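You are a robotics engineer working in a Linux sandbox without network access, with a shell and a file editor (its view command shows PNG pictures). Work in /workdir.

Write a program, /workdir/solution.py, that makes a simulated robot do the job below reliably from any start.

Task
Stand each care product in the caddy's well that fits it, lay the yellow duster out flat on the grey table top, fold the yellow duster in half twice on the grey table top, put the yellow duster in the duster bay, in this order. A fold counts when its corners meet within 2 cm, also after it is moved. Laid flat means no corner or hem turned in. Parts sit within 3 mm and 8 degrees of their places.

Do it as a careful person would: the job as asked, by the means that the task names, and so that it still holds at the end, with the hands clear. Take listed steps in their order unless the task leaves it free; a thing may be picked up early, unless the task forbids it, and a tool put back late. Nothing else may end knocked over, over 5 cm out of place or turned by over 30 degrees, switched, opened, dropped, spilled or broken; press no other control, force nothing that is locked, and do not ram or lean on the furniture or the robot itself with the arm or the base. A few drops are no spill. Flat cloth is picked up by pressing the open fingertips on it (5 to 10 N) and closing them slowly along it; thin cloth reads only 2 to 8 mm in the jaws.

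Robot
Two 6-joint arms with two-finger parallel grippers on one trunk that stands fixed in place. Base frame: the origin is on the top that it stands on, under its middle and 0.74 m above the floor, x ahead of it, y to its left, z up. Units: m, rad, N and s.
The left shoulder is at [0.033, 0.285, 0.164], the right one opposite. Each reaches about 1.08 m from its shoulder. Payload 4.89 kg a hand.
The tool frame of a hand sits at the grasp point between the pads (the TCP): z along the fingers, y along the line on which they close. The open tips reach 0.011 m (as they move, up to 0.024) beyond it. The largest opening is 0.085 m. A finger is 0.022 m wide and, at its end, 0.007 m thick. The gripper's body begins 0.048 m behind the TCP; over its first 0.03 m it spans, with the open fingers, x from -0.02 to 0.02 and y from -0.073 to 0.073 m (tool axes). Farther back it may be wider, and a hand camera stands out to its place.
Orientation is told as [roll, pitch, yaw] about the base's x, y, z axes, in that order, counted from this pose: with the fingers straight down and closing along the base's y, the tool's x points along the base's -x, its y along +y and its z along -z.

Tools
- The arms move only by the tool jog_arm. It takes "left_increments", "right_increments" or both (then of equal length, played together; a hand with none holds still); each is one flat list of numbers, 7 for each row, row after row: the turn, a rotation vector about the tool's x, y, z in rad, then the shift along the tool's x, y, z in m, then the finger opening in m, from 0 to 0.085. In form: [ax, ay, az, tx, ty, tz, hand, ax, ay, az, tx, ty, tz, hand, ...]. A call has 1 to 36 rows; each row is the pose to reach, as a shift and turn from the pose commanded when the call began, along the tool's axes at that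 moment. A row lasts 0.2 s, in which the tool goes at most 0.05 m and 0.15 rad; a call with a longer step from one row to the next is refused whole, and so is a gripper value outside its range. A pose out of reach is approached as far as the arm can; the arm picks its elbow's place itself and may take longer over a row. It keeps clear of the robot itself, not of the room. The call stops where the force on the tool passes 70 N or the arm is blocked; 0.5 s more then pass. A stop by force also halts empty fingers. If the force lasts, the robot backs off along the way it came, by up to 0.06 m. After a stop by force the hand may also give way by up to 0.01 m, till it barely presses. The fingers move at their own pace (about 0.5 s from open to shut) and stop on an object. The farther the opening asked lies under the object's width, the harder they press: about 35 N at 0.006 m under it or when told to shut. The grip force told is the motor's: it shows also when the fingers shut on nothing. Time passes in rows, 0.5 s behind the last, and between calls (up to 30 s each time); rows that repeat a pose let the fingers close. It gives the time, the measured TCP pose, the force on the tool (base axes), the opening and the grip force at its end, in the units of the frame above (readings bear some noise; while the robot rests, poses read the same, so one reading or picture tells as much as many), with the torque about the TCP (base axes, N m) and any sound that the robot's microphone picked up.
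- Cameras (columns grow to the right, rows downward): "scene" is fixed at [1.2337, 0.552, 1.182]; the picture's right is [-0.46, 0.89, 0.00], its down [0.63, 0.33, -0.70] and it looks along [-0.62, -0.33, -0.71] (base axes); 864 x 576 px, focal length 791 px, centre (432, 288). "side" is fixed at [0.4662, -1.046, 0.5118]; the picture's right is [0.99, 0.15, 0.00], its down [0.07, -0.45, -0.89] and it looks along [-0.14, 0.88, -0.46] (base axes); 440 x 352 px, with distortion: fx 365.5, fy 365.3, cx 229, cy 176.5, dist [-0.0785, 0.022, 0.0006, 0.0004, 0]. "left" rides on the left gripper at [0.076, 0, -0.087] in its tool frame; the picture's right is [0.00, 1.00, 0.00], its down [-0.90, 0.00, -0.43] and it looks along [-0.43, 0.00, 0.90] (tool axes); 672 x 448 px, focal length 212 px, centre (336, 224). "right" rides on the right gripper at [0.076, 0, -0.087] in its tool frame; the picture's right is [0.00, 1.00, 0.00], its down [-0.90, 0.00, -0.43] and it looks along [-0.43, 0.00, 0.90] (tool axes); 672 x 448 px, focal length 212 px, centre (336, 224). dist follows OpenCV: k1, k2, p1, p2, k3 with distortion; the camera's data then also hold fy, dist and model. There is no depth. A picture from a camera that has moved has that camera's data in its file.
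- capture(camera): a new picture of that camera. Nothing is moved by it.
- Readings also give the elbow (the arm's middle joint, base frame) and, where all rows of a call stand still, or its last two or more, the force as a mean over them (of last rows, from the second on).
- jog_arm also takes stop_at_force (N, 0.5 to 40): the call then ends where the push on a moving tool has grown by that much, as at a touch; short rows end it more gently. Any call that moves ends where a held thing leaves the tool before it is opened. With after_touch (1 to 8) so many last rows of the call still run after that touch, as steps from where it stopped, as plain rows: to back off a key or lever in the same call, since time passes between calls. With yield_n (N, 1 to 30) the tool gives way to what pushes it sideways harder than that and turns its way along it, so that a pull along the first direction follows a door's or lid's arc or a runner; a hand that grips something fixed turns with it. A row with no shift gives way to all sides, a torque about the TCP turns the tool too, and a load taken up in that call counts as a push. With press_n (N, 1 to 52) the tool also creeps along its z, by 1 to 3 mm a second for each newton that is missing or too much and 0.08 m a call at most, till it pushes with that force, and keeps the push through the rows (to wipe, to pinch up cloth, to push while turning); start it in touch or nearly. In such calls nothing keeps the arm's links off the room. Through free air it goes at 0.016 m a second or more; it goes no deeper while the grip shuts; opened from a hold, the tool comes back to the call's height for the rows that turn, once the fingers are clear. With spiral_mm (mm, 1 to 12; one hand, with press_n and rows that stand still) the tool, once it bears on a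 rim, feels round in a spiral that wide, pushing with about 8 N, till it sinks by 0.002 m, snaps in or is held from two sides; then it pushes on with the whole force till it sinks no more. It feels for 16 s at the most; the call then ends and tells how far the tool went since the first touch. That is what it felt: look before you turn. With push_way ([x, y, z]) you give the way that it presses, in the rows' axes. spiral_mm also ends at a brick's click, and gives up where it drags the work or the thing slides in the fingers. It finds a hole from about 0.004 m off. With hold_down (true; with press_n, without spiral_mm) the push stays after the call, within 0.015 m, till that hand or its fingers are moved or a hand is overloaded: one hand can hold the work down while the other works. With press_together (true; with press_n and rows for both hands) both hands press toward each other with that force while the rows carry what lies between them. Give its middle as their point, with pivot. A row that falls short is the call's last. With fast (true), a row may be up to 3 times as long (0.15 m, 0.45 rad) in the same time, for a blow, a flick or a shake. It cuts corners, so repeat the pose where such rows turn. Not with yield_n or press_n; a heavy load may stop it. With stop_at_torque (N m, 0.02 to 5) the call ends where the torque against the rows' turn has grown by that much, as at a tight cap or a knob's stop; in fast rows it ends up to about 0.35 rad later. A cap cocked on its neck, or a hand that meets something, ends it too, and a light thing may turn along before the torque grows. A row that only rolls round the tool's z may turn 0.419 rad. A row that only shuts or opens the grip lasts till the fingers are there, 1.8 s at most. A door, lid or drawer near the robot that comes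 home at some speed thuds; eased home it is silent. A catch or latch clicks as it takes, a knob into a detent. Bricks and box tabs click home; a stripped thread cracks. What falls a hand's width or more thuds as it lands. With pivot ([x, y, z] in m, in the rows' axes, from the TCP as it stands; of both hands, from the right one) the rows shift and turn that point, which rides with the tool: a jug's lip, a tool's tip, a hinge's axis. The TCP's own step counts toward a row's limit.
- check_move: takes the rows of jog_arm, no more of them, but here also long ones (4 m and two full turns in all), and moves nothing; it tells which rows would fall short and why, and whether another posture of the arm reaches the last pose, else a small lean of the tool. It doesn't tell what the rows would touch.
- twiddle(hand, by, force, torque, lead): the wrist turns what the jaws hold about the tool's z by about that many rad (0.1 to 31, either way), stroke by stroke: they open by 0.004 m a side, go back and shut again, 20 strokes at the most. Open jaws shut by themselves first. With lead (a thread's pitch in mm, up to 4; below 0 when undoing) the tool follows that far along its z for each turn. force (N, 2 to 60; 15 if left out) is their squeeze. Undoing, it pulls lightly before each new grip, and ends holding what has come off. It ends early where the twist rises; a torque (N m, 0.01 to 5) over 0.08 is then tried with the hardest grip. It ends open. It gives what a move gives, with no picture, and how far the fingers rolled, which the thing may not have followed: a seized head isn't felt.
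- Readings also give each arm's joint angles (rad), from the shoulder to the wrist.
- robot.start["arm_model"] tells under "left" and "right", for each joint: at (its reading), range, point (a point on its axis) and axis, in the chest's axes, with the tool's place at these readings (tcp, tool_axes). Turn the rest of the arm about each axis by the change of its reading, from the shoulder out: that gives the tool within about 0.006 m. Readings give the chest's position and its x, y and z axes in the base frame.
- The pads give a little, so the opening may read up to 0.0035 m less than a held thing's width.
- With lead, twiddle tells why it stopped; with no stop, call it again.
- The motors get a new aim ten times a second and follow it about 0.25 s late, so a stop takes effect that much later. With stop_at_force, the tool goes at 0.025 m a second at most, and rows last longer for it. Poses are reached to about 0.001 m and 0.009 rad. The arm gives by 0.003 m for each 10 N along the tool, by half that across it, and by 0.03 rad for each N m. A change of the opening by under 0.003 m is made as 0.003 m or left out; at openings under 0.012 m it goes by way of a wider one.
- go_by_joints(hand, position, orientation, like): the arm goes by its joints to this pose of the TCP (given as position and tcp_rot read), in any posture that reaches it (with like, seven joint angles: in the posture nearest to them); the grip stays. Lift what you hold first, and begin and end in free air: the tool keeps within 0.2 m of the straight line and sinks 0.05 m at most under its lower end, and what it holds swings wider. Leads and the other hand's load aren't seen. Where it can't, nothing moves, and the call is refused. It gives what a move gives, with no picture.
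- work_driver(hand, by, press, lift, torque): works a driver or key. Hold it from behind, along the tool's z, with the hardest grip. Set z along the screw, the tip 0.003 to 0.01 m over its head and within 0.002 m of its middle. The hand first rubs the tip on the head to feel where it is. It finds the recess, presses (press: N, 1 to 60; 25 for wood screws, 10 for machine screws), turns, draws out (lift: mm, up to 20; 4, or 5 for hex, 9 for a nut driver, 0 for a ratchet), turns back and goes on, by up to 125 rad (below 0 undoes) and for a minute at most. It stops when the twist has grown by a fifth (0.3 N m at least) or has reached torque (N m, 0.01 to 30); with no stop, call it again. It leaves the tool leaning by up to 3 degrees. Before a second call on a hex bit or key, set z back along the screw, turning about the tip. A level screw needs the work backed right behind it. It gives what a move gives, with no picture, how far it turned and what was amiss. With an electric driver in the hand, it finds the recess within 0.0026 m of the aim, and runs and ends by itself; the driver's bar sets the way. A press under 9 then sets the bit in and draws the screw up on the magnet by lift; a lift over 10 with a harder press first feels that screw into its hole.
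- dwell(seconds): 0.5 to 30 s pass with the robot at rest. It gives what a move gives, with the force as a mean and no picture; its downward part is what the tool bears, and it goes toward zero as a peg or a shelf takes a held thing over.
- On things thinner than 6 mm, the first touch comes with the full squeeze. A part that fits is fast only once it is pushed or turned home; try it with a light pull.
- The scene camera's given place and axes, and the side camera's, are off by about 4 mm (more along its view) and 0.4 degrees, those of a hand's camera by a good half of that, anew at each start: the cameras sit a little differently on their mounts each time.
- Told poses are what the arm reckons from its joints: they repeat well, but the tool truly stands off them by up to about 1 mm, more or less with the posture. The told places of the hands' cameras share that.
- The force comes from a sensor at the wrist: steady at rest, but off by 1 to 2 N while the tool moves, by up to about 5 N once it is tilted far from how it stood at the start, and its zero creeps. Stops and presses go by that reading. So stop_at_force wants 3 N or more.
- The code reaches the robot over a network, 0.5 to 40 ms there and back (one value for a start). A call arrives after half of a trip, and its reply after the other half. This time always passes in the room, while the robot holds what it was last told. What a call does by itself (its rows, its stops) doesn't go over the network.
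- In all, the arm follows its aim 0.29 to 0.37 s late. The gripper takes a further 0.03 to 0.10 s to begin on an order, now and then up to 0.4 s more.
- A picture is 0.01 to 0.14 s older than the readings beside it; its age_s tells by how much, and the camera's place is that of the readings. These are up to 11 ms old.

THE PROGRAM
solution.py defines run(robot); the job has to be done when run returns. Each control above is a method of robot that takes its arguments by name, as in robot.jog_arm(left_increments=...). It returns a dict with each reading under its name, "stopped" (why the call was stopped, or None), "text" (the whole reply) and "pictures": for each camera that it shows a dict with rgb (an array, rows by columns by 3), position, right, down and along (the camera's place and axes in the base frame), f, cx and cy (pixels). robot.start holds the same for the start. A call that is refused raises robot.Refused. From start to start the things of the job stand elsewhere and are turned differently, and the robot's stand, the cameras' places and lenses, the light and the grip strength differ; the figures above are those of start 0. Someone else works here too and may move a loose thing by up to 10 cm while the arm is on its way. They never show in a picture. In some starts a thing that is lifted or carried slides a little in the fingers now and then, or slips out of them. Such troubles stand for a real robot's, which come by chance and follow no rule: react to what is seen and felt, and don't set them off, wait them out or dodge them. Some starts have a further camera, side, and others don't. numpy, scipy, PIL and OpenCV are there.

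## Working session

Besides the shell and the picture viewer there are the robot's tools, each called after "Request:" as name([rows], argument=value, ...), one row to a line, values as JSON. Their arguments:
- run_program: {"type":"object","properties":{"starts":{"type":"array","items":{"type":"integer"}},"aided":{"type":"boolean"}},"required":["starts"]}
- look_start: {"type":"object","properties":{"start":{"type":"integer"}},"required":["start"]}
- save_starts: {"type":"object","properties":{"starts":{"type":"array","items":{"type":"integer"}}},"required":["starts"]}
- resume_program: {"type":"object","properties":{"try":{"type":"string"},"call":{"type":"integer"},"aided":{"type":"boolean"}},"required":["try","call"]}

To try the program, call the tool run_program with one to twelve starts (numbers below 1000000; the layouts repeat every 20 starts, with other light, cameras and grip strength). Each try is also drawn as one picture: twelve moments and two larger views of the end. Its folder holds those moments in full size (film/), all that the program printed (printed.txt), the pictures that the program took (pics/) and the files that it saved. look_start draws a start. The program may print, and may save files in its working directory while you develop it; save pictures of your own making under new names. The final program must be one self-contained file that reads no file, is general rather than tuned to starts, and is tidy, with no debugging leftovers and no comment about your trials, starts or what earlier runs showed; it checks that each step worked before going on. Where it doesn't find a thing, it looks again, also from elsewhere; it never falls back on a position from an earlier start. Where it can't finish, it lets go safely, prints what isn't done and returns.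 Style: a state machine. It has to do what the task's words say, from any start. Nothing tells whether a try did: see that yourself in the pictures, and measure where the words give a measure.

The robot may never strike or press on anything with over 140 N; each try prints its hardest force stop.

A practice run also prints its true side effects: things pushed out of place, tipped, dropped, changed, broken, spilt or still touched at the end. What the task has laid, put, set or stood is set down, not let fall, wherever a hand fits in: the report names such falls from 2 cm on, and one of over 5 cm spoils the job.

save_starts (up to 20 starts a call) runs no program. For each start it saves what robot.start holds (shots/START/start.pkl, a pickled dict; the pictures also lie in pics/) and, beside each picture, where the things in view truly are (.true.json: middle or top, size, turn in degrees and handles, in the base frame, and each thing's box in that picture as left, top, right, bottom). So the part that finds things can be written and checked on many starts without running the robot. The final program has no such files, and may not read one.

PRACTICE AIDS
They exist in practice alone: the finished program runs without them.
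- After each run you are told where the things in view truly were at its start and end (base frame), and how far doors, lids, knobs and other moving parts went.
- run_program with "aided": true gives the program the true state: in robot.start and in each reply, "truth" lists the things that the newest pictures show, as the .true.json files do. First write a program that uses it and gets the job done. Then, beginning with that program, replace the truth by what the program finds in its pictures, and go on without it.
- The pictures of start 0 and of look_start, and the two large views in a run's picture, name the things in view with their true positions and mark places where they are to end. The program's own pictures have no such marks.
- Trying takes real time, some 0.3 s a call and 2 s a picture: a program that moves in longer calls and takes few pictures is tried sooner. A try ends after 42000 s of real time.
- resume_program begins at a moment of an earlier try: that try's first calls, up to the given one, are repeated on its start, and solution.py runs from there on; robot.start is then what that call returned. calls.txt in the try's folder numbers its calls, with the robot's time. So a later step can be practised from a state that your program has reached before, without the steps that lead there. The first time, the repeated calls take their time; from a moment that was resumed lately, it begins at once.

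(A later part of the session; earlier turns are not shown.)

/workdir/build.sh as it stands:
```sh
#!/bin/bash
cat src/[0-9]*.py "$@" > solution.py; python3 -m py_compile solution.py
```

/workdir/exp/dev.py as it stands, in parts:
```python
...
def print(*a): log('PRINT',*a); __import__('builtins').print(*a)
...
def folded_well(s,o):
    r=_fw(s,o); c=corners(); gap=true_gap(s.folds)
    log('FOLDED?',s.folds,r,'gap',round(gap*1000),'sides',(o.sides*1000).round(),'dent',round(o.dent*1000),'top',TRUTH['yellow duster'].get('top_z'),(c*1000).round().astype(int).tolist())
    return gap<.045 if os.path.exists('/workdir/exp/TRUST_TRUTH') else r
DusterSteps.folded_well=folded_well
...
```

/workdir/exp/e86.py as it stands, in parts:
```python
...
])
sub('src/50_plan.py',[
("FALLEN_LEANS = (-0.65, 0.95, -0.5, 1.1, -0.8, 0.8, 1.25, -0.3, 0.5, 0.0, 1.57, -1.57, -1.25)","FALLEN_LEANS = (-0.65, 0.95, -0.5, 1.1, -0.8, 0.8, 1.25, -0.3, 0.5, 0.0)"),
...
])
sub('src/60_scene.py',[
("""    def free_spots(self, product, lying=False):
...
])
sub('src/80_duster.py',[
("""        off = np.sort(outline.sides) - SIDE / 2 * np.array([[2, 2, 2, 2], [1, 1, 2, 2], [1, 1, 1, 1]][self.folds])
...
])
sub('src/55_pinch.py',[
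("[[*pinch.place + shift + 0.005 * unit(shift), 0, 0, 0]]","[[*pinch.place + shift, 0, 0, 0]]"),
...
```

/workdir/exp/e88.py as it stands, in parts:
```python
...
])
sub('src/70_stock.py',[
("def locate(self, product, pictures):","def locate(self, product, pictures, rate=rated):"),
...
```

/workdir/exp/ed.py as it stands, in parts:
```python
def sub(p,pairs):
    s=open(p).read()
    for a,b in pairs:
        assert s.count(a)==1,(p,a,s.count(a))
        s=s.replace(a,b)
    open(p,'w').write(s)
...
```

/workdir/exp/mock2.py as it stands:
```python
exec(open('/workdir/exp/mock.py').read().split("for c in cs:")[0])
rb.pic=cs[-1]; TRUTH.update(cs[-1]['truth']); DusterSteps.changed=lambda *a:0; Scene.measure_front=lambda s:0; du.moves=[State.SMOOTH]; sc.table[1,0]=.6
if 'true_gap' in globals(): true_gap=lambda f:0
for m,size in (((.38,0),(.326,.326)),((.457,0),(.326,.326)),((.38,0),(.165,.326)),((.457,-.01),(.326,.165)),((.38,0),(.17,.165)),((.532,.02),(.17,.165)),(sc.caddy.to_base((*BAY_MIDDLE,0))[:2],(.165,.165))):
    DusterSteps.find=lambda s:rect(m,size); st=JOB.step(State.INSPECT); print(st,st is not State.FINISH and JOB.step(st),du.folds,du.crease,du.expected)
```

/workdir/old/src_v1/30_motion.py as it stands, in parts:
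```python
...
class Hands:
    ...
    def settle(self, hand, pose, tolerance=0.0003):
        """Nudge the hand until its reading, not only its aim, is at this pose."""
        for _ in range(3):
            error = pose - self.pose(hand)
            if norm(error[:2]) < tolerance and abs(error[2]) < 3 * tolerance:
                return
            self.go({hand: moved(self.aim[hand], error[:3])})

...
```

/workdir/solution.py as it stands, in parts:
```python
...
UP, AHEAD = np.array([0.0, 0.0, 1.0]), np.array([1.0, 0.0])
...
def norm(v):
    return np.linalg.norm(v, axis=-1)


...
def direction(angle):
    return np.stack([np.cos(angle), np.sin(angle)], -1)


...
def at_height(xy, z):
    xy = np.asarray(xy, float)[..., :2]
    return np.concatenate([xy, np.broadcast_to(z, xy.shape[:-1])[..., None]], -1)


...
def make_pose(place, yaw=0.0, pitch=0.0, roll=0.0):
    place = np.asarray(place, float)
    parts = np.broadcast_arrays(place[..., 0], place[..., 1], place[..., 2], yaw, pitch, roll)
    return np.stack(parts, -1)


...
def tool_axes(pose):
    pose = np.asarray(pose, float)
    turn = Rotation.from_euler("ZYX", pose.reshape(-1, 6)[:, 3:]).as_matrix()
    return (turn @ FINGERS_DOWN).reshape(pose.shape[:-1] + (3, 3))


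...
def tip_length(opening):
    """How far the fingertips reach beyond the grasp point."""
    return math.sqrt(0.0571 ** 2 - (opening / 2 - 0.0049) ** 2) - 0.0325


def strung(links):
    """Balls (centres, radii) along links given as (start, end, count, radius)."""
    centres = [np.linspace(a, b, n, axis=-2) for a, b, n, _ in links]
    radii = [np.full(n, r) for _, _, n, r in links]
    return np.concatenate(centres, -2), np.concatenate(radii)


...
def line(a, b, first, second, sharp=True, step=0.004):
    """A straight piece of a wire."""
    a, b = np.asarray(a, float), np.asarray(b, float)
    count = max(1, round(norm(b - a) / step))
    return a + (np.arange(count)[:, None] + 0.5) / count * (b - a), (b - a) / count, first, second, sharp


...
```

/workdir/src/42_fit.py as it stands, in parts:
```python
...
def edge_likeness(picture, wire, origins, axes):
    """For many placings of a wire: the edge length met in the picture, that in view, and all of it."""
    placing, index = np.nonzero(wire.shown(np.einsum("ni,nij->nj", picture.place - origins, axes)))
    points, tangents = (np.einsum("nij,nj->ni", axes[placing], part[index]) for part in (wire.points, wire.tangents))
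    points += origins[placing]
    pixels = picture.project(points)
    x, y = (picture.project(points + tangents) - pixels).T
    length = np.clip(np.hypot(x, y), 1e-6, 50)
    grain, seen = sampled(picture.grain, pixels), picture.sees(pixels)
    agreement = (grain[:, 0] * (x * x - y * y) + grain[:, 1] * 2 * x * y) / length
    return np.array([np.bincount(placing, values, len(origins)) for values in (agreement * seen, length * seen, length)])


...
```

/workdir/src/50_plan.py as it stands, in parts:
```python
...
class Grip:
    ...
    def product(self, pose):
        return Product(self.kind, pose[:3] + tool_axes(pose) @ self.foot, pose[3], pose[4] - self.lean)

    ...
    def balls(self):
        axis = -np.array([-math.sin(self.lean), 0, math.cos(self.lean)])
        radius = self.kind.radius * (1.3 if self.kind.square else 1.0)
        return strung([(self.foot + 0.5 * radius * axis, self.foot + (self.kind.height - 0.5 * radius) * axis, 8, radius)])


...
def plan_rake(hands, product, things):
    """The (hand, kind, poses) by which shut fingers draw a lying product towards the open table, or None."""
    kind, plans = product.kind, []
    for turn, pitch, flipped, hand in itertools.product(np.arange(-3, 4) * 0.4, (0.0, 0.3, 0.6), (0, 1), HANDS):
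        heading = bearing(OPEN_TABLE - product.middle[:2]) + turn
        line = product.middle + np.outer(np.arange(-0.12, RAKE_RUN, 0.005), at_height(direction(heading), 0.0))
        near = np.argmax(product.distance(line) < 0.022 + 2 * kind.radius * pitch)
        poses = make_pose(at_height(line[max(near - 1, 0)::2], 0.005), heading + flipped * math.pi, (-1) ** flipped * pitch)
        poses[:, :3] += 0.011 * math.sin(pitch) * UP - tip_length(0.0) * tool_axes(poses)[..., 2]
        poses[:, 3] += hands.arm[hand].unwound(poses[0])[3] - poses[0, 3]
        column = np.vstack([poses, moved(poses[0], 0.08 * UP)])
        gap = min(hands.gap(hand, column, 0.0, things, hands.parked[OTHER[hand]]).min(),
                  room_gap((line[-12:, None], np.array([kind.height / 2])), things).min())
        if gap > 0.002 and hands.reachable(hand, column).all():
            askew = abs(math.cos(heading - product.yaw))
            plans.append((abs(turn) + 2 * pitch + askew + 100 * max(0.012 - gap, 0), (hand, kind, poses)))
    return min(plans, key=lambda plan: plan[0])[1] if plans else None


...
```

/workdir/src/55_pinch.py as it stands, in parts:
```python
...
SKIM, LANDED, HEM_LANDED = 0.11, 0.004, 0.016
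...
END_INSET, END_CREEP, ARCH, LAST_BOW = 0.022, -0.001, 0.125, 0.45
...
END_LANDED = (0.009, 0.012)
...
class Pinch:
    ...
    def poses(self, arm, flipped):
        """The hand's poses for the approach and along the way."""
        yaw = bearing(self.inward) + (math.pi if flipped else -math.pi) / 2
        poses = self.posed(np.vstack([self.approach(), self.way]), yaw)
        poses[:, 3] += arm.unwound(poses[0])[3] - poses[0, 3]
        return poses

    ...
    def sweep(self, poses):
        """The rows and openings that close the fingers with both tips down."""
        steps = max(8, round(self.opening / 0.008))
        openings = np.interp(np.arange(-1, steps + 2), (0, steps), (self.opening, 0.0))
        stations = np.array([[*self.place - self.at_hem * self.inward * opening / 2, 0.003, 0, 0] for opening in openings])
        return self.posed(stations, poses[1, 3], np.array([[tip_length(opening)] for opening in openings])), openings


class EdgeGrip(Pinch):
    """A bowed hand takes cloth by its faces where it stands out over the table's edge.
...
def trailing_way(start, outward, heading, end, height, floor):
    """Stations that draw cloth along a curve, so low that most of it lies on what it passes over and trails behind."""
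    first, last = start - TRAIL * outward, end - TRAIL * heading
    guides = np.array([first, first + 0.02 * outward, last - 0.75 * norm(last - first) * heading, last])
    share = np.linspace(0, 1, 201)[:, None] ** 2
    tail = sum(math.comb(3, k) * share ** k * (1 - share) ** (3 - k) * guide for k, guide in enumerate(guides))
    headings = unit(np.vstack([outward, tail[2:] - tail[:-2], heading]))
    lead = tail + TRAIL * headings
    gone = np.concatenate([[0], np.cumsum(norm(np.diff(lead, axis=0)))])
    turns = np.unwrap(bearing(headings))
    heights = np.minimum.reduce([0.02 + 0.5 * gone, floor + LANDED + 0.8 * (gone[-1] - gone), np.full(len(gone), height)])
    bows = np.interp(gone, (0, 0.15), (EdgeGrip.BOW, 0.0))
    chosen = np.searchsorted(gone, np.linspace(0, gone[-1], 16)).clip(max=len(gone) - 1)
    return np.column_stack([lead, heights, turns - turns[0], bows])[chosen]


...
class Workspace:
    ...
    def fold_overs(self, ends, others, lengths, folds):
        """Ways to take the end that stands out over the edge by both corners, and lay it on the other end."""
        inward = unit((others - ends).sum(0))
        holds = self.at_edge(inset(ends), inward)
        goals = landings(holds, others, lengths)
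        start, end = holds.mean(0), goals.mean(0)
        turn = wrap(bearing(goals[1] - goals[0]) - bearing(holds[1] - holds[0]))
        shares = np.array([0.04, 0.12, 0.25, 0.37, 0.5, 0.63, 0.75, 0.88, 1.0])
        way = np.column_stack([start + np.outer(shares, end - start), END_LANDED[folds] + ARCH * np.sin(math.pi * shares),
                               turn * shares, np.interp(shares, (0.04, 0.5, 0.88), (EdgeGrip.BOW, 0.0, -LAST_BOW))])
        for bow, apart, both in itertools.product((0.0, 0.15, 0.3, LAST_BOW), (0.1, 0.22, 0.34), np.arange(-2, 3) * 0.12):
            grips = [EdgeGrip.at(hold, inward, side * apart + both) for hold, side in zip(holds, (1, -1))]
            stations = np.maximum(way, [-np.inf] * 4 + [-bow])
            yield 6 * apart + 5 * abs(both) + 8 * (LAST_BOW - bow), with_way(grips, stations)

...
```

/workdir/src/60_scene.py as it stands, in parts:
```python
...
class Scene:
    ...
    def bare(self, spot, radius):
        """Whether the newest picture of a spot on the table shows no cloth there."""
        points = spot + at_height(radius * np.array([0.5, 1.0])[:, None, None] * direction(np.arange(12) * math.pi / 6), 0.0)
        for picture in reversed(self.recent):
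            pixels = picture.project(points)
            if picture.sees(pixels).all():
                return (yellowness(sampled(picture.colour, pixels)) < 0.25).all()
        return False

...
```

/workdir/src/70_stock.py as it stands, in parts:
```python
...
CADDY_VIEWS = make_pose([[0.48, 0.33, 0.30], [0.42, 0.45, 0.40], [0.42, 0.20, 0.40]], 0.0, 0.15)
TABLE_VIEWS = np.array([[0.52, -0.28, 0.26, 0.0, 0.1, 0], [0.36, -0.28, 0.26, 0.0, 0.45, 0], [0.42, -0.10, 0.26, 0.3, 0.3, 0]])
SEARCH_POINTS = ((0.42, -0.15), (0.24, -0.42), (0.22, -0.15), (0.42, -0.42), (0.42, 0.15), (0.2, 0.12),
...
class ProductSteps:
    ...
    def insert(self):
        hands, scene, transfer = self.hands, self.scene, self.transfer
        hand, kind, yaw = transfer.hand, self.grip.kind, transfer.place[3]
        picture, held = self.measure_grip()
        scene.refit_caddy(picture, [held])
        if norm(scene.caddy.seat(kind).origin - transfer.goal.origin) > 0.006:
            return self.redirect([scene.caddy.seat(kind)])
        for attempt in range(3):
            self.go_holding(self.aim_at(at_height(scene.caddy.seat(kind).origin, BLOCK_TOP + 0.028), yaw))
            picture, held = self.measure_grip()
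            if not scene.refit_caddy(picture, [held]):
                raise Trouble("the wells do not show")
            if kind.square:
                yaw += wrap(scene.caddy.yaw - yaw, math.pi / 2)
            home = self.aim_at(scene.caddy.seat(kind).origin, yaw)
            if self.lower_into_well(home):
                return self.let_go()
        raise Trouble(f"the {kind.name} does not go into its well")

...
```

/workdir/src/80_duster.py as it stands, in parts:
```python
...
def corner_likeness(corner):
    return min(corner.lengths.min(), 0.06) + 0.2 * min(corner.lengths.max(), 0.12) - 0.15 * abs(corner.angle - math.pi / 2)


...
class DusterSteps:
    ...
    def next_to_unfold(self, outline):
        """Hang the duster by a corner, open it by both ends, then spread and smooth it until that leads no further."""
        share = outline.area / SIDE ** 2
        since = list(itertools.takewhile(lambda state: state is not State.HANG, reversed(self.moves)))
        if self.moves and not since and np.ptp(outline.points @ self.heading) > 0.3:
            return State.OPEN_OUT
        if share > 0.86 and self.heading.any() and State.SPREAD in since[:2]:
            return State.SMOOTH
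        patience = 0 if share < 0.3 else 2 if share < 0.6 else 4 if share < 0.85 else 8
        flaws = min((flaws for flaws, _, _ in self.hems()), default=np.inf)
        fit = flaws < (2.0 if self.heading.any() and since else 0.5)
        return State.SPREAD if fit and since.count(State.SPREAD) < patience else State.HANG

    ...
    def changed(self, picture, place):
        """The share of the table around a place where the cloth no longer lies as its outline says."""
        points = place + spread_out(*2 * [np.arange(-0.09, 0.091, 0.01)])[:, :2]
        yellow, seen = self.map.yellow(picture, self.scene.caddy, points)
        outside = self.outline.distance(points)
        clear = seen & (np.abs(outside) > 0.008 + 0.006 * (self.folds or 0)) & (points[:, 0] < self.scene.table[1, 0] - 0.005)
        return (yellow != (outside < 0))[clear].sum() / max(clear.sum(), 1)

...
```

```bash
cd /workdir && cat > exp/e89.py <<'EOF'
import sys; sys.path.insert(0,'/workdir/exp')
from ed import *
sub('src/42_fit.py',[
("    return np.array([np.bincount(placing, values, len(origins)) for values in (agreement * seen, length * seen, length)])",
"    return np.array([np.bincount(placing, values, len(origins))\n                     for values in (agreement * seen, length * seen, length)])")])
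sub('src/50_plan.py',[
("        return strung([(self.foot + 0.5 * radius * axis, self.foot + (self.kind.height - 0.5 * radius) * axis, 8, radius)])",
"        low, high = self.foot + np.outer((radius / 2, self.kind.height - radius / 2), axis)\n        return strung([(low, high, 8, radius)])"),
("        poses = make_pose(at_height(line[max(near - 1, 0)::2], 0.005), heading + flipped * math.pi, (-1) ** flipped * pitch)\n",
"        tips = at_height(line[max(near - 1, 0)::2], 0.005 + 0.011 * math.sin(pitch))\n        poses = make_pose(tips, heading + flipped * math.pi, -pitch if flipped else pitch)\n"),
("        poses[:, :3] += 0.011 * math.sin(pitch) * UP - tip_length(0.0) * tool_axes(poses)[..., 2]\n","        poses[:, :3] -= tip_length(0.0) * tool_axes(poses)[..., 2]\n"),
])
sub('src/55_pinch.py',[
("        stations = np.array([[*self.place - self.at_hem * self.inward * opening / 2, 0.003, 0, 0] for opening in openings])",
"        stations = np.array([[*self.place - self.at_hem * self.inward * opening / 2, 0.003, 0, 0]\n                             for opening in openings])"),
("    heights = np.minimum.reduce([0.02 + 0.5 * gone, floor + LANDED + 0.8 * (gone[-1] - gone), np.full(len(gone), height)])",
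"    heights = np.minimum(0.02 + 0.5 * gone, floor + LANDED + 0.8 * (gone[-1] - gone)).clip(max=height)"),
("""        way = np.column_stack([start + np.outer(shares, end - start), END_LANDED[folds] + ARCH * np.sin(math.pi * shares),
                               turn * shares, np.interp(shares, (0.04, 0.5, 0.88), (EdgeGrip.BOW, 0.0, -LAST_BOW))])
        for bow, apart, both in itertools.product((0.0, 0.15, 0.3, LAST_BOW), (0.1, 0.22, 0.34), np.arange(-2, 3) * 0.12):
""","""        heights = END_LANDED[folds] + ARCH * np.sin(math.pi * shares)
        bows = np.interp(shares, (0.04, 0.5, 0.88), (EdgeGrip.BOW, 0.0, -LAST_BOW))
        way = np.column_stack([start + np.outer(shares, end - start), heights, turn * shares, bows])
        last_bows, leans = (0.0, 0.15, 0.3, LAST_BOW), np.arange(-2, 3) * 0.12
        for bow, apart, both in itertools.product(last_bows, (0.1, 0.22, 0.34), leans):
"""),
])
sub('src/60_scene.py',[
("        points = spot + at_height(radius * np.array([0.5, 1.0])[:, None, None] * direction(np.arange(12) * math.pi / 6), 0.0)",
"        around = at_height(radius * direction(np.arange(12) * math.pi / 6), 0.0)\n        points = spot + np.array([around / 2, around])")])
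sub('src/70_stock.py',[
("TABLE_VIEWS = np.array([[0.52, -0.28, 0.26, 0.0, 0.1, 0], [0.36, -0.28, 0.26, 0.0, 0.45, 0], [0.42, -0.10, 0.26, 0.3, 0.3, 0]])",
"TABLE_VIEWS = make_pose([[0.52, -0.28, 0.26], [0.36, -0.28, 0.26], [0.42, -0.10, 0.26]], (0, 0, 0.3), (0.1, 0.45, 0.3))")])
sub('src/80_duster.py',[
("    return min(corner.lengths.min(), 0.06) + 0.2 * min(corner.lengths.max(), 0.12) - 0.15 * abs(corner.angle - math.pi / 2)",
"    shorter, longer = sorted(corner.lengths)\n    return min(shorter, 0.06) + 0.2 * min(longer, 0.12) - 0.15 * abs(corner.angle - math.pi / 2)"),
("        clear = seen & (np.abs(outside) > 0.008 + 0.006 * (self.folds or 0)) & (points[:, 0] < self.scene.table[1, 0] - 0.005)",
"        on_table = points[:, 0] < self.scene.table[1, 0] - 0.005\n        clear = seen & on_table & (np.abs(outside) > 0.008 + 0.006 * (self.folds or 0))"),
("4 if share < 0.85 else 8","4 if share < 0.85 else 6"),
])
sub('src/70_stock.py',[("for attempt in range(3):","for _ in range(3):")])
EOF
python3 exp/e89.py && ./build.sh && awk 'length>120{print FILENAME":"FNR": "$0}' src/*.py; grep -h PRINT runs/085_start{62,71,66,65}/log.txt | cut -c1-200; ./build.sh exp/dev.py; PYTHONPATH=$PYTHONPATH:/workdir python3 exp/mock2.py 2>&1 | tail; python3 - <<'EOF'
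import sys; sys.path.insert(0,'/workdir')
from solution import *
print(TABLE_VIEWS)
EOF
```

```text
[142.8 c86] PRINT carry: stopped in row 2 (right hand): the held thing left the tool; the commanded pose is now the measured one
[179.9 c109] PRINT carry: stopped in row 2 (left hand): the held thing left the tool; the commanded pose is now the measured one
[222.4 c132] PRINT carry: stopped in row 2 (left hand): the held thing left the tool; the commanded pose is now the measured one
[317.3 c189] PRINT carry: stopped in row 3 (right hand): the held thing left the tool; the commanded pose is now the measured one
[480.9 c279] PRINT smooth: the duster cannot be reached
[711.0 c395] PRINT fold: the duster has slipped
[715.5 c398] PRINT The duster does not lie true, so it is opened again.
[777.6 c424] PRINT Not done: the duster is not folded and in its bay
[80.7 c43] PRINT carry: stopped in row 6 (right hand): the held thing left the tool; the commanded pose is now the measured one
[140.0 c58] PRINT carry: stopped in row 3 (right hand): the held thing left the tool; the commanded pose is now the measured one
[367.6 c150] PRINT carry: stopped in row 2 (left hand): the held thing left the tool; the commanded pose is now the measured one
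[677.6 c310] PRINT spread: stopped in row 4 (right hand): the held thing left the tool; the commanded pose is now the measured one
[766.0 c348] PRINT spread: the duster was not pinched
[773.8 c352] PRINT Not done: the wax brush is not in its well; the duster is not folded and in its bay
[394.1 c203] PRINT fold: stopped in row 21 (left hand): the held thing left the tool; the commanded pose is now the measured one
[535.8 c264] PRINT Done.
[262.3 c151] PRINT spread: the duster has slipped
[578.9 c303] PRINT Done.
State.SLIDE State.INSPECT 0 [0. 0.] [ 4.61000000e-01 -6.24500451e-17]
State.FOLD State.INSPECT 1 [ 1. -0.] [0.36509319 0.00435694]
State.SLIDE State.INSPECT 1 [ 6.123234e-17 -1.000000e+00] [ 0.4585 -0.015 ]
State.FOLD State.INSPECT 2 [ 1. -0.] [ 0.36864716 -0.00975   ]
State.SLIDE State.INSPECT 2 [1. 0.] [0.536 0.02 ]
State.STOW State.INSPECT 2 [0. 1.] [0.44178784 0.48210641]
The duster does not lie true, so it is opened again.
State.HANG State.INSPECT None [0. 1.] [ 0.395 -0.217]
[[ 0.52 -0.28  0.26  0.    0.1   0.  ]
 [ 0.36 -0.28  0.26  0.    0.45  0.  ]
 [ 0.42 -0.1   0.26  0.3   0.3   0.  ]]
```

```bash
cd /workdir && (echo "Outline.stepped=lambda *a:False" ; ) >/dev/null; sed 's/^if .true_gap/Outline.stepped=lambda *a:False\nif "true_gap/; s/"true_gap. in/"true_gap" in/' exp/mock2.py > /tmp/m3.py && PYTHONPATH=$PYTHONPATH:/workdir python3 /tmp/m3.py 2>&1 | tail -2; ./build.sh && grep -c "development" solution.py; cp solution.py old/solution_086.py; cp -r src old/src_086
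```

```text
State.STOW State.INSPECT 2 [0. 1.] [0.44178784 0.48210641]
State.FINISH False 2 [0. 1.] [0.44175 0.42975]
0
```

Request:
run_program(starts=[1000,1001,1002,1003,1004,1005,1006,1007,1008,1009,1010,1011])

```text
start 1000: the program ran to its end; ended at 506 s after 260 calls; force stops 0; side effects: none; picture: runs/086_start1000/film.png
truly, at the start (base frame, m): oak oil bottle middle [0.355, -0.363, 0.053], turned -158.0 degrees; touch-up paint pot middle [0.231, -0.355, 0.03], turned -159.0 degrees; wax brush middle [0.225, -0.197, 0.053], turned 57.0 degrees; scratch pen middle [0.351, -0.144, 0.038], turned 113.0 degrees; beeswax tin middle [0.482, -0.249, 0.022], turned -26.0 degrees; glue bottle middle [0.417, -0.144, 0.044], turned -76.0 degrees; wax filler stick middle [0.134, -0.262, 0.03], turned 102.0 degrees; yellow duster middle [0.344, 0.078, 0.017], its own corners [[0.361, -0.015, 0.001], [0.313, 0.087, 0.001], [0.383, 0.188, 0.001], [0.458, 0.049, 0.001]], 32% lying open; grey table top top [0.25, 0.05, 0.0], turned 90.0 degrees; duster bay top [0.442, 0.38, 0.006], turned 90.0 degrees; oak caddy middle [0.385, 0.38, 0.017], turned 90.0 degrees
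truly, at the end (base frame, m): oak oil bottle middle [0.251, 0.301, 0.059], turned 171.0 degrees; touch-up paint pot middle [0.255, 0.458, 0.036], turned 126.0 degrees; wax brush middle [0.243, 0.354, 0.059], turned -63.0 degrees; scratch pen middle [0.243, 0.4, 0.044], turned 111.0 degrees; beeswax tin middle [0.302, 0.38, 0.028], turned -27.0 degrees; glue bottle middle [0.31, 0.306, 0.05], turned -76.0 degrees; wax filler stick middle [0.313, 0.454, 0.036], turned -90.0 degrees; yellow duster middle [0.437, 0.383, 0.01], its own corners [[0.361, 0.308, 0.007], [0.366, 0.301, 0.012], [0.364, 0.296, 0.01], [0.36, 0.305, 0.009]], 26% lying open; grey table top top [0.25, 0.05, 0.0], turned 90.0 degrees; duster bay top [0.442, 0.38, 0.006], turned 90.0 degrees; oak caddy middle [0.385, 0.38, 0.017], turned 90.0 degrees
Done.

start 1001: the program ran to its end; ended at 484 s after 247 calls; force stops 0; side effects: none; picture: runs/086_start1001/film.png
truly, at the start (base frame, m): oak oil bottle middle [0.281, -0.473, 0.053], turned -138.0 degrees; touch-up paint pot middle [0.498, -0.323, 0.03], turned 171.0 degrees; wax brush middle [0.267, -0.316, 0.053], turned 103.0 degrees; scratch pen middle [0.266, -0.375, 0.038], turned 127.0 degrees; beeswax tin middle [0.499, -0.442, 0.022], turned 138.0 degrees; glue bottle middle [0.426, -0.198, 0.044], turned 28.0 degrees; wax filler stick middle [0.312, -0.22, 0.03], turned -69.0 degrees; yellow duster middle [0.341, -0.062, 0.016], its own corners [[0.328, -0.17, 0.001], [0.311, -0.055, 0.001], [0.404, 0.032, 0.001], [0.418, -0.141, 0.001]], 30% lying open; duster bay top [0.442, 0.28, 0.006], turned 90.0 degrees; oak caddy middle [0.385, 0.28, 0.017], turned 90.0 degrees
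truly, at the end (base frame, m): oak oil bottle middle [0.252, 0.201, 0.059], turned 148.0 degrees; touch-up paint pot middle [0.254, 0.357, 0.036], turned 66.0 degrees; wax brush middle [0.245, 0.255, 0.059], turned 134.0 degrees; scratch pen middle [0.242, 0.3, 0.044], turned 22.0 degrees; beeswax tin middle [0.305, 0.281, 0.028], turned -56.0 degrees; glue bottle middle [0.311, 0.206, 0.05], turned 30.0 degrees; wax filler stick middle [0.313, 0.354, 0.036], turned 0.0 degrees; yellow duster middle [0.443, 0.285, 0.01], its own corners [[0.369, 0.21, 0.007], [0.368, 0.205, 0.011], [0.37, 0.2, 0.01], [0.367, 0.204, 0.009]], 26% lying open; grey table top top [0.25, -0.05, 0.0], turned 90.0 degrees; duster bay top [0.442, 0.282, 0.006], turned 90.0 degrees
Done.

start 1002: the program ran to its end; ended at 1408 s after 637 calls; force stops 0; side effects: none; picture: runs/086_start1002/film.png
truly, at the start (base frame, m): oak oil bottle middle [0.52, -0.145, 0.053], turned 140.0 degrees; touch-up paint pot middle [0.353, -0.387, 0.03], turned -45.0 degrees; wax brush middle [0.181, -0.35, 0.053], turned 73.0 degrees; scratch pen middle [0.292, -0.212, 0.038], turned 110.0 degrees; beeswax tin middle [0.474, -0.289, 0.022], turned -105.0 degrees; glue bottle middle [0.452, -0.472, 0.044], turned -3.0 degrees; wax filler stick middle [0.33, -0.12, 0.03], turned -78.0 degrees; yellow duster middle [0.399, -0.011, 0.019], its own corners [[0.429, -0.122, 0.001], [0.403, 0.028, 0.001], [0.437, 0.101, 0.001], [0.483, -0.059, 0.002]], 28% lying open; grey table top top [0.25, 0.0, 0.0], turned 90.0 degrees; duster bay top [0.442, 0.33, 0.006], turned 90.0 degrees; oak caddy middle [0.385, 0.33, 0.017], turned 90.0 degrees
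truly, at the end (base frame, m): oak oil bottle middle [0.251, 0.25, 0.059], turned 145.0 degrees; touch-up paint pot middle [0.255, 0.408, 0.036], turned -45.0 degrees; wax brush middle [0.243, 0.305, 0.059], turned 72.0 degrees; scratch pen middle [0.242, 0.35, 0.044], turned 89.0 degrees; beeswax tin middle [0.302, 0.331, 0.028], turned -115.0 degrees; glue bottle middle [0.312, 0.257, 0.05], turned 177.0 degrees; wax filler stick middle [0.313, 0.405, 0.036], turned -90.0 degrees; yellow duster middle [0.442, 0.337, 0.012], its own corners [[0.373, 0.25, 0.011], [0.378, 0.266, 0.018], [0.365, 0.254, 0.012], [0.385, 0.266, 0.013]], 26% lying open; grey table top top [0.25, 0.0, 0.0], turned 90.0 degrees; duster bay top [0.442, 0.33, 0.006], turned 90.0 degrees; oak caddy middle [0.385, 0.33, 0.017], turned 90.0 degrees
carry: stopped in row 2 (right hand): the held thing left the tool; the commanded pose is now the measured one
pick: the beeswax tin is not between the fingers
Done.

start 1003: the program ran to its end; ended at 506 s after 256 calls; force stops 0; side effects: none; picture: runs/086_start1003/film.png
truly, at the start (base frame, m): oak oil bottle middle [0.379, -0.195, 0.053], turned -4.0 degrees; touch-up paint pot middle [0.477, -0.459, 0.03], turned 64.0 degrees; wax brush middle [0.227, -0.355, 0.053], turned 107.0 degrees; scratch pen middle [0.273, -0.273, 0.038], turned 93.0 degrees; beeswax tin middle [0.149, -0.294, 0.022], turned 131.0 degrees; glue bottle middle [0.485, -0.157, 0.044], turned 122.0 degrees; wax filler stick middle [0.553, -0.228, 0.03], turned 60.0 degrees; yellow duster middle [0.306, 0.008, 0.018], its own corners [[0.319, -0.091, 0.001], [0.281, 0.02, 0.001], [0.327, 0.134, 0.001], [0.37, -0.049, 0.001]], 30%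 lying open; duster bay top [0.442, 0.33, 0.006], turned 90.0 degrees; oak caddy middle [0.385, 0.33, 0.017], turned 90.0 degrees
truly, at the end (base frame, m): oak oil bottle middle [0.25, 0.249, 0.059], turned -6.0 degrees; touch-up paint pot middle [0.254, 0.407, 0.036], turned 62.0 degrees; wax brush middle [0.243, 0.305, 0.059], turned 49.0 degrees; scratch pen middle [0.242, 0.35, 0.044], turned -43.0 degrees; beeswax tin middle [0.302, 0.33, 0.028], turned 71.0 degrees; glue bottle middle [0.311, 0.255, 0.05], turned 124.0 degrees; wax filler stick middle [0.312, 0.404, 0.036], turned 90.0 degrees; yellow duster middle [0.441, 0.327, 0.01], its own corners [[0.516, 0.249, 0.009], [0.515, 0.247, 0.011], [0.519, 0.248, 0.012], [0.518, 0.249, 0.007]], 24% lying open; grey table top top [0.25, 0.0, 0.0], turned 90.0 degrees; duster bay top [0.442, 0.33, 0.006], turned 90.0 degrees; oak caddy middle [0.385, 0.33, 0.017], turned 90.0 degrees
Done.

start 1004: the program ran to its end; ended at 876 s after 417 calls; force stops 0; side effects: none; picture: runs/086_start1004/film.png
truly, at the start (base frame, m): oak oil bottle middle [0.12, -0.176, 0.053], turned -69.0 degrees; touch-up paint pot middle [0.313, -0.306, 0.03], turned 118.0 degrees; wax brush middle [0.2, -0.114, 0.053], turned 82.0 degrees; scratch pen middle [0.252, -0.201, 0.038], turned 115.0 degrees; beeswax tin middle [0.453, -0.138, 0.022], turned -169.0 degrees; glue bottle middle [0.37, -0.071, 0.044], turned 171.0 degrees; wax filler stick middle [0.487, -0.249, 0.03], turned 126.0 degrees; yellow duster middle [0.343, 0.08, 0.019], its own corners [[0.348, -0.016, 0.001], [0.301, 0.112, 0.004], [0.386, 0.199, 0.001], [0.392, 0.011, 0.001]], 28% lying open; grey table top top [0.25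, 0.1, 0.0], turned 90.0 degrees; duster bay top [0.442, 0.43, 0.006], turned 90.0 degrees; oak caddy middle [0.385, 0.43, 0.017], turned 90.0 degrees
truly, at the end (base frame, m): oak oil bottle middle [0.25, 0.35, 0.059], turned -68.0 degrees; touch-up paint pot middle [0.254, 0.506, 0.036], turned 88.0 degrees; wax brush middle [0.243, 0.404, 0.059], turned -157.0 degrees; scratch pen middle [0.243, 0.45, 0.044], turned 85.0 degrees; beeswax tin middle [0.303, 0.43, 0.028], turned -168.0 degrees; glue bottle middle [0.311, 0.356, 0.05], turned 171.0 degrees; wax filler stick middle [0.312, 0.503, 0.036], turned 90.0 degrees; yellow duster middle [0.437, 0.431, 0.01], its own corners [[0.36, 0.351, 0.007], [0.372, 0.354, 0.019], [0.365, 0.347, 0.013], [0.362, 0.35, 0.008]], 26% lying open; grey table top top [0.25, 0.1, 0.0], turned 90.0 degrees; duster bay top [0.442, 0.43, 0.006], turned 90.0 degrees; oak caddy middle [0.385, 0.43, 0.017], turned 90.0 degrees
spread: stopped in row 4 (left hand): the held thing left the tool; the commanded pose is now the measured one
spread: the duster has slipped
Done.

start 1005: the program ran to its end; ended at 522 s after 270 calls; force stops 0; side effects: none; picture: runs/086_start1005/film.png
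truly, at the start (base frame, m): oak oil bottle middle [0.279, -0.2, 0.053], turned 74.0 degrees; touch-up paint pot middle [0.421, -0.256, 0.03], turned -4.0 degrees; wax brush middle [0.327, -0.27, 0.053], turned 63.0 degrees; scratch pen middle [0.372, -0.379, 0.038], turned 97.0 degrees; beeswax tin middle [0.329, -0.523, 0.022], turned -34.0 degrees; glue bottle middle [0.537, -0.227, 0.044], turned 46.0 degrees; wax filler stick middle [0.26, -0.347, 0.03], turned -128.0 degrees; yellow duster middle [0.385, -0.033, 0.018], its own corners [[0.437, -0.129, 0.001], [0.351, -0.035, 0.001], [0.364, 0.086, 0.001], [0.481, -0.068, 0.001]], 32% lying open; grey table top top [0.25, -0.05, 0.0], turned 90.0 degrees; duster bay top [0.442, 0.28, 0.006], turned 90.0 degrees; oak caddy middle [0.385, 0.28, 0.017], turned 90.0 degrees
truly, at the end (base frame, m): oak oil bottle middle [0.251, 0.2, 0.059], turned -2.0 degrees; touch-up paint pot middle [0.253, 0.358, 0.036], turned -110.0 degrees; wax brush middle [0.242, 0.255, 0.059], turned -27.0 degrees; scratch pen middle [0.241, 0.299, 0.044], turned 143.0 degrees; beeswax tin middle [0.304, 0.281, 0.028], turned 131.0 degrees; glue bottle middle [0.311, 0.205, 0.05], turned 46.0 degrees; wax filler stick middle [0.312, 0.354, 0.036], turned 180.0 degrees; yellow duster middle [0.444, 0.285, 0.01], its own corners [[0.518, 0.205, 0.011], [0.52, 0.211, 0.015], [0.525, 0.209, 0.01], [0.523, 0.209, 0.011]], 27% lying open; grey table top top [0.25, -0.05, 0.0], turned 90.0 degrees; duster bay top [0.442, 0.28, 0.006], turned 90.0 degrees
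Done.

start 1006: the program ran to its end; ended at 575 s after 293 calls; force stops 0; side effects: none; picture: runs/086_start1006/film.png
truly, at the start (base frame, m): oak oil bottle middle [0.444, -0.329, 0.053], turned -136.0 degrees; touch-up paint pot middle [0.146, -0.545, 0.03], turned 138.0 degrees; wax brush middle [0.313, -0.429, 0.053], turned 87.0 degrees; scratch pen middle [0.32, -0.254, 0.038], turned 112.0 degrees; beeswax tin middle [0.476, -0.518, 0.022], turned -129.0 degrees; glue bottle middle [0.46, -0.42, 0.044], turned -55.0 degrees; wax filler stick middle [0.262, -0.314, 0.03], turned -49.0 degrees; yellow duster middle [0.33, -0.073, 0.017], its own corners [[0.364, -0.161, 0.001], [0.283, -0.088, 0.001], [0.336, 0.046, 0.001], [0.435, -0.114, 0.001]], 33% lying open; grey table top top [0.25, -0.1, 0.0], turned 90.0 degrees; duster bay top [0.442, 0.23, 0.006], turned 90.0 degrees; oak caddy middle [0.385, 0.23, 0.017], turned 90.0 degrees
truly, at the end (base frame, m): oak oil bottle middle [0.252, 0.15, 0.059], turned -136.0 degrees; touch-up paint pot middle [0.255, 0.307, 0.036], turned 139.0 degrees; wax brush middle [0.242, 0.206, 0.059], turned 118.0 degrees; scratch pen middle [0.241, 0.249, 0.044], turned -173.0 degrees; beeswax tin middle [0.302, 0.23, 0.028], turned -115.0 degrees; glue bottle middle [0.311, 0.156, 0.05], turned -55.0 degrees; wax filler stick middle [0.313, 0.304, 0.036], turned -180.0 degrees; yellow duster middle [0.439, 0.223, 0.01], its own corners [[0.512, 0.141, 0.007], [0.511, 0.14, 0.014], [0.509, 0.141, 0.015], [0.511, 0.141, 0.016]], 26% lying open; grey table top top [0.25, -0.1, 0.0], turned 90.0 degrees; duster bay top [0.442, 0.23, 0.006], turned 90.0 degrees
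Done.

start 1007: the program ran to its end; ended at 637 s after 329 calls; force stops 0; side effects: none; picture: runs/086_start1007/film.png
truly, at the start (base frame, m): oak oil bottle middle [0.534, -0.342, 0.053], turned -108.0 degrees; touch-up paint pot middle [0.529, -0.129, 0.03], turned 91.0 degrees; wax brush middle [0.289, -0.342, 0.053], turned 95.0 degrees; scratch pen middle [0.342, -0.212, 0.038], turned 80.0 degrees; beeswax tin middle [0.393, -0.397, 0.022], turned -108.0 degrees; glue bottle middle [0.159, -0.162, 0.044], turned -103.0 degrees; wax filler stick middle [0.477, -0.252, 0.03], turned 88.0 degrees; yellow duster middle [0.376, -0.032, 0.017], its own corners [[0.438, -0.113, 0.001], [0.354, -0.036, 0.001], [0.34, 0.099, 0.001], [0.479, -0.044, 0.001]], 30% lying open; grey table top top [0.25, 0.0, 0.0], turned 90.0 degrees; duster bay top [0.442, 0.33, 0.006], turned 90.0 degrees; oak caddy middle [0.385, 0.33, 0.017], turned 90.0 degrees
truly, at the end (base frame, m): oak oil bottle middle [0.252, 0.251, 0.059], turned -76.0 degrees; touch-up paint pot middle [0.254, 0.408, 0.036], turned 96.0 degrees; wax brush middle [0.242, 0.306, 0.059], turned 5.0 degrees; scratch pen middle [0.242, 0.35, 0.044], turned 155.0 degrees; beeswax tin middle [0.302, 0.331, 0.028], turned -118.0 degrees; glue bottle middle [0.312, 0.257, 0.05], turned -72.0 degrees; wax filler stick middle [0.312, 0.405, 0.036], turned 90.0 degrees; yellow duster middle [0.449, 0.337, 0.01], its own corners [[0.532, 0.261, 0.01], [0.531, 0.263, 0.008], [0.532, 0.266, 0.007], [0.528, 0.266, 0.012]], 27% lying open; grey table top top [0.25, 0.0, 0.0], turned 90.0 degrees; duster bay top [0.442, 0.332, 0.006], turned 90.0 degrees; oak caddy middle [0.385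, 0.331, 0.017], turned 90.0 degrees
carry: stopped in row 2 (right hand): the held thing left the tool; the commanded pose is now the measured one
carry: stopped in row 2 (left hand): the held thing left the tool; the commanded pose is now the measured one
carry: stopped in row 4 (left hand): the held thing left the tool; the commanded pose is now the measured one
Done.

start 1008: the program ran to its end; ended at 613 s after 301 calls; force stops 0; side effects: none; picture: runs/086_start1008/film.png
truly, at the start (base frame, m): oak oil bottle middle [0.321, -0.401, 0.053], turned 15.0 degrees; touch-up paint pot middle [0.511, -0.334, 0.03], turned 162.0 degrees; wax brush middle [0.264, -0.372, 0.053], turned 51.0 degrees; scratch pen middle [0.239, -0.312, 0.038], turned 74.0 degrees; beeswax tin middle [0.543, -0.213, 0.022], turned -133.0 degrees; glue bottle middle [0.409, -0.283, 0.044], turned 17.0 degrees; wax filler stick middle [0.476, -0.119, 0.03], turned -71.0 degrees; yellow duster middle [0.407, 0.006, 0.016], its own corners [[0.422, -0.107, 0.001], [0.354, 0.022, 0.001], [0.417, 0.135, 0.001], [0.462, -0.026, 0.001]], 32% lying open; grey table top top [0.25, 0.0, 0.0], turned 90.0 degrees; duster bay top [0.442, 0.33, 0.006], turned 90.0 degrees; oak caddy middle [0.385, 0.33, 0.017], turned 90.0 degrees
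truly, at the end (base frame, m): oak oil bottle middle [0.251, 0.25, 0.059], turned 14.0 degrees; touch-up paint pot middle [0.254, 0.408, 0.036], turned 162.0 degrees; wax brush middle [0.243, 0.306, 0.059], turned -39.0 degrees; scratch pen middle [0.243, 0.349, 0.044], turned -61.0 degrees; beeswax tin middle [0.302, 0.33, 0.028], turned -148.0 degrees; glue bottle middle [0.31, 0.255, 0.05], turned 17.0 degrees; wax filler stick middle [0.312, 0.404, 0.036], turned -91.0 degrees; yellow duster middle [0.445, 0.334, 0.01], its own corners [[0.374, 0.253, 0.018], [0.375, 0.251, 0.015], [0.369, 0.254, 0.016], [0.37, 0.255, 0.013]], 27% lying open; grey table top top [0.25, 0.0, 0.0], turned 90.0 degrees; duster bay top [0.442, 0.33, 0.006], turned 90.0 degrees; oak caddy middle [0.385, 0.33, 0.017], turned 90.0 degrees
fold: stopped in row 20 (left hand): the held thing left the tool; the commanded pose is now the measured one
Done.

start 1009: the program ran to its end; ended at 548 s after 281 calls; force stops 0; side effects: none; picture: runs/086_start1009/film.png
truly, at the start (base frame, m): oak oil bottle middle [0.325, -0.1, 0.053], turned -41.0 degrees; touch-up paint pot middle [0.185, -0.28, 0.03], turned -134.0 degrees; wax brush middle [0.305, -0.271, 0.053], turned 70.0 degrees; scratch pen middle [0.29, -0.193, 0.038], turned 112.0 degrees; beeswax tin middle [0.488, -0.211, 0.022], turned 31.0 degrees; glue bottle middle [0.516, -0.354, 0.044], turned 125.0 degrees; wax filler stick middle [0.552, -0.082, 0.03], turned -147.0 degrees; yellow duster middle [0.333, 0.126, 0.017], its own corners [[0.388, 0.047, 0.001], [0.321, 0.132, 0.001], [0.316, 0.247, 0.001], [0.425, 0.115, 0.001]], 28% lying open; grey table top top [0.25, 0.1, 0.0],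 turned 90.0 degrees; duster bay top [0.442, 0.43, 0.006], turned 90.0 degrees; oak caddy middle [0.385, 0.43, 0.017], turned 90.0 degrees
truly, at the end (base frame, m): oak oil bottle middle [0.252, 0.351, 0.059], turned -157.0 degrees; touch-up paint pot middle [0.254, 0.507, 0.036], turned 135.0 degrees; wax brush middle [0.243, 0.404, 0.059], turned 130.0 degrees; scratch pen middle [0.242, 0.45, 0.044], turned 83.0 degrees; beeswax tin middle [0.302, 0.43, 0.028], turned 32.0 degrees; glue bottle middle [0.31, 0.357, 0.05], turned 113.0 degrees; wax filler stick middle [0.312, 0.504, 0.036], turned -180.0 degrees; yellow duster middle [0.448, 0.428, 0.01], its own corners [[0.531, 0.357, 0.007], [0.531, 0.356, 0.009], [0.526, 0.351, 0.009], [0.527, 0.356, 0.011]], 26% lying open; grey table top top [0.25, 0.1, 0.0], turned 90.0 degrees; duster bay top [0.442, 0.43, 0.006], turned 90.0 degrees; oak caddy middle [0.385, 0.43, 0.017], turned 90.0 degrees
carry: stopped in row 2 (right hand): the held thing left the tool; the commanded pose is now the measured one
Done.

start 1010: the program ran to its end; ended at 449 s after 231 calls; force stops 0; side effects: none; picture: runs/086_start1010/film.png
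truly, at the start (base frame, m): oak oil bottle middle [0.313, -0.079, 0.053], turned -147.0 degrees; touch-up paint pot middle [0.263, -0.335, 0.03], turned 166.0 degrees; wax brush middle [0.225, -0.222, 0.053], turned 124.0 degrees; scratch pen middle [0.24, -0.126, 0.038], turned 97.0 degrees; beeswax tin middle [0.418, -0.107, 0.022], turned 99.0 degrees; glue bottle middle [0.538, -0.092, 0.044], turned 142.0 degrees; wax filler stick middle [0.496, -0.314, 0.03], turned -71.0 degrees; yellow duster middle [0.436, 0.143, 0.02], its own corners [[0.462, 0.054, 0.001], [0.422, 0.156, 0.004], [0.444, 0.268, 0.001], [0.536, 0.12, 0.001]], 30% lying open; duster bay top [0.442, 0.43, 0.006], turned 90.0 degrees; oak caddy middle [0.385, 0.43, 0.017], turned 90.0 degrees
truly, at the end (base frame, m): oak oil bottle middle [0.251, 0.35, 0.059], turned 93.0 degrees; touch-up paint pot middle [0.254, 0.508, 0.036], turned 150.0 degrees; wax brush middle [0.243, 0.404, 0.059], turned -101.0 degrees; scratch pen middle [0.242, 0.45, 0.044], turned 82.0 degrees; beeswax tin middle [0.302, 0.431, 0.028], turned 100.0 degrees; glue bottle middle [0.311, 0.356, 0.05], turned 142.0 degrees; wax filler stick middle [0.312, 0.503, 0.036], turned -90.0 degrees; yellow duster middle [0.451, 0.435, 0.009], its own corners [[0.53, 0.361, 0.014], [0.528, 0.358, 0.008], [0.529, 0.357, 0.01], [0.527, 0.356, 0.011]], 25% lying open; grey table top top [0.25, 0.1, 0.0], turned 90.0 degrees; duster bay top [0.442, 0.43, 0.006], turned 90.0 degrees; oak caddy middle [0.385, 0.43, 0.017], turned 90.0 degrees
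Done.

start 1011: the program ran to its end; ended at 504 s after 252 calls; force stops 0; side effects: none; picture: runs/086_start1011/film.png
truly, at the start (base frame, m): oak oil bottle middle [0.408, -0.476, 0.053], turned -52.0 degrees; touch-up paint pot middle [0.288, -0.262, 0.03], turned 153.0 degrees; wax brush middle [0.268, -0.381, 0.053], turned 59.0 degrees; scratch pen middle [0.197, -0.365, 0.038], turned 81.0 degrees; beeswax tin middle [0.411, -0.15, 0.022], turned -136.0 degrees; glue bottle middle [0.449, -0.316, 0.044], turned -154.0 degrees; wax filler stick middle [0.404, -0.218, 0.03], turned 101.0 degrees; yellow duster middle [0.258, -0.029, 0.017], its own corners [[0.294, -0.12, 0.001], [0.226, -0.026, 0.001], [0.251, 0.09, 0.001], [0.367, -0.067, 0.001]], 32% lying open; grey table top top [0.2, -0.05, 0.0], turned 90.0 degrees; duster bay top [0.392, 0.28, 0.006], turned 90.0 degrees; oak caddy middle [0.335, 0.28, 0.017], turned 90.0 degrees
truly, at the end (base frame, m): oak oil bottle middle [0.201, 0.2, 0.059], turned 24.0 degrees; touch-up paint pot middle [0.204, 0.357, 0.036], turned 137.0 degrees; wax brush middle [0.193, 0.255, 0.059], turned -17.0 degrees; scratch pen middle [0.192, 0.299, 0.044], turned -40.0 degrees; beeswax tin middle [0.252, 0.28, 0.028], turned -166.0 degrees; glue bottle middle [0.261, 0.206, 0.05], turned -154.0 degrees; wax filler stick middle [0.264, 0.354, 0.036], turned -90.0 degrees; yellow duster middle [0.397, 0.284, 0.01], its own corners [[0.471, 0.203, 0.007], [0.473, 0.202, 0.009], [0.47, 0.2, 0.01], [0.478, 0.214, 0.011]], 26% lying open; duster bay top [0.392, 0.28, 0.006], turned 90.0 degrees
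Done.
```

```bash
cd /workdir && cmp solution.py old/solution_086.py && ls runs/086_start1002 runs/086_start1002/film && ls runs/086_start1002/pics | wc -l && head -5 runs/086_start1002/calls.txt && ls runs/086_start1002/pics | tail -4 && cat "runs/086_start1002/pics/$(ls runs/086_start1002/pics | grep json | tail -1)"
mkdir -p exp && cat > exp/res086.py <<'EOF'
import numpy as np
C={1000:[[0.361,0.308,0.007],[0.366,0.301,0.012],[0.364,0.296,0.01],[0.36,0.305,0.009]],
1001:[[0.369,0.21,0.007],[0.368,0.205,0.011],[0.37,0.2,0.01],[0.367,0.204,0.009]],
1002:[[0.373,0.25,0.011],[0.378,0.266,0.018],[0.365,0.254,0.012],[0.385,0.266,0.013]],
1003:[[0.516,0.249,0.009],[0.515,0.247,0.011],[0.519,0.248,0.012],[0.518,0.249,0.007]],
1004:[[0.36,0.351,0.007],[0.372,0.354,0.019],[0.365,0.347,0.013],[0.362,0.35,0.008]],
1005:[[0.518,0.205,0.011],[0.52,0.211,0.015],[0.525,0.209,0.01],[0.523,0.209,0.011]],
1006:[[0.512,0.141,0.007],[0.511,0.14,0.014],[0.509,0.141,0.015],[0.511,0.141,0.016]],
1007:[[0.532,0.261,0.01],[0.531,0.263,0.008],[0.532,0.266,0.007],[0.528,0.266,0.012]],
1008:[[0.374,0.253,0.018],[0.375,0.251,0.015],[0.369,0.254,0.016],[0.37,0.255,0.013]],
1009:[[0.531,0.357,0.007],[0.531,0.356,0.009],[0.526,0.351,0.009],[0.527,0.356,0.011]],
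1010:[[0.53,0.361,0.014],[0.528,0.358,0.008],[0.529,0.357,0.01],[0.527,0.356,0.011]],
1011:[[0.471,0.203,0.007],[0.473,0.202,0.009],[0.47,0.2,0.01],[0.478,0.214,0.011]]}
for k,c in C.items():
    c=np.array(c); print(k,round(np.linalg.norm(c[:,None]-c,axis=-1).max()*1000,1))
EOF
python3 exp/res086.py
```

```text
runs/086_start1002:
calls.txt
film
film.png
pics
printed.txt
solution.py

runs/086_start1002/film:
00_0s.png
01_46s.png
02_99s.png
03_144s.png
04_208s.png
05_331s.png
06_457s.png
07_701s.png
08_818s.png
09_961s.png
10_1188s.png
11_1408s.png
300
1 1.6 s jog_arm
2 1.9 s capture
3 2.5 s capture
4 4.5 s jog_arm
5 4.7 s capture
688_left.json
688_left.png
696_left.json
696_left.png
{"position": [0.3925, 0.3793, 0.3151], "right": [-0.0046, 1.0, -0.0022], "down": [0.9039, 0.0051, 0.4278], "along": [0.4278, 0.0, -0.9039], "f": 211.5, "cx": 336.0, "cy": 224.0, "age_s": 0.027}1000 12.7
1001 10.5
1002 23.3
1003 5.4
1004 17.2
1005 8.1
1006 9.1
1007 6.7
1008 6.8
1009 8.1
1010 7.0
1011 16.2
```

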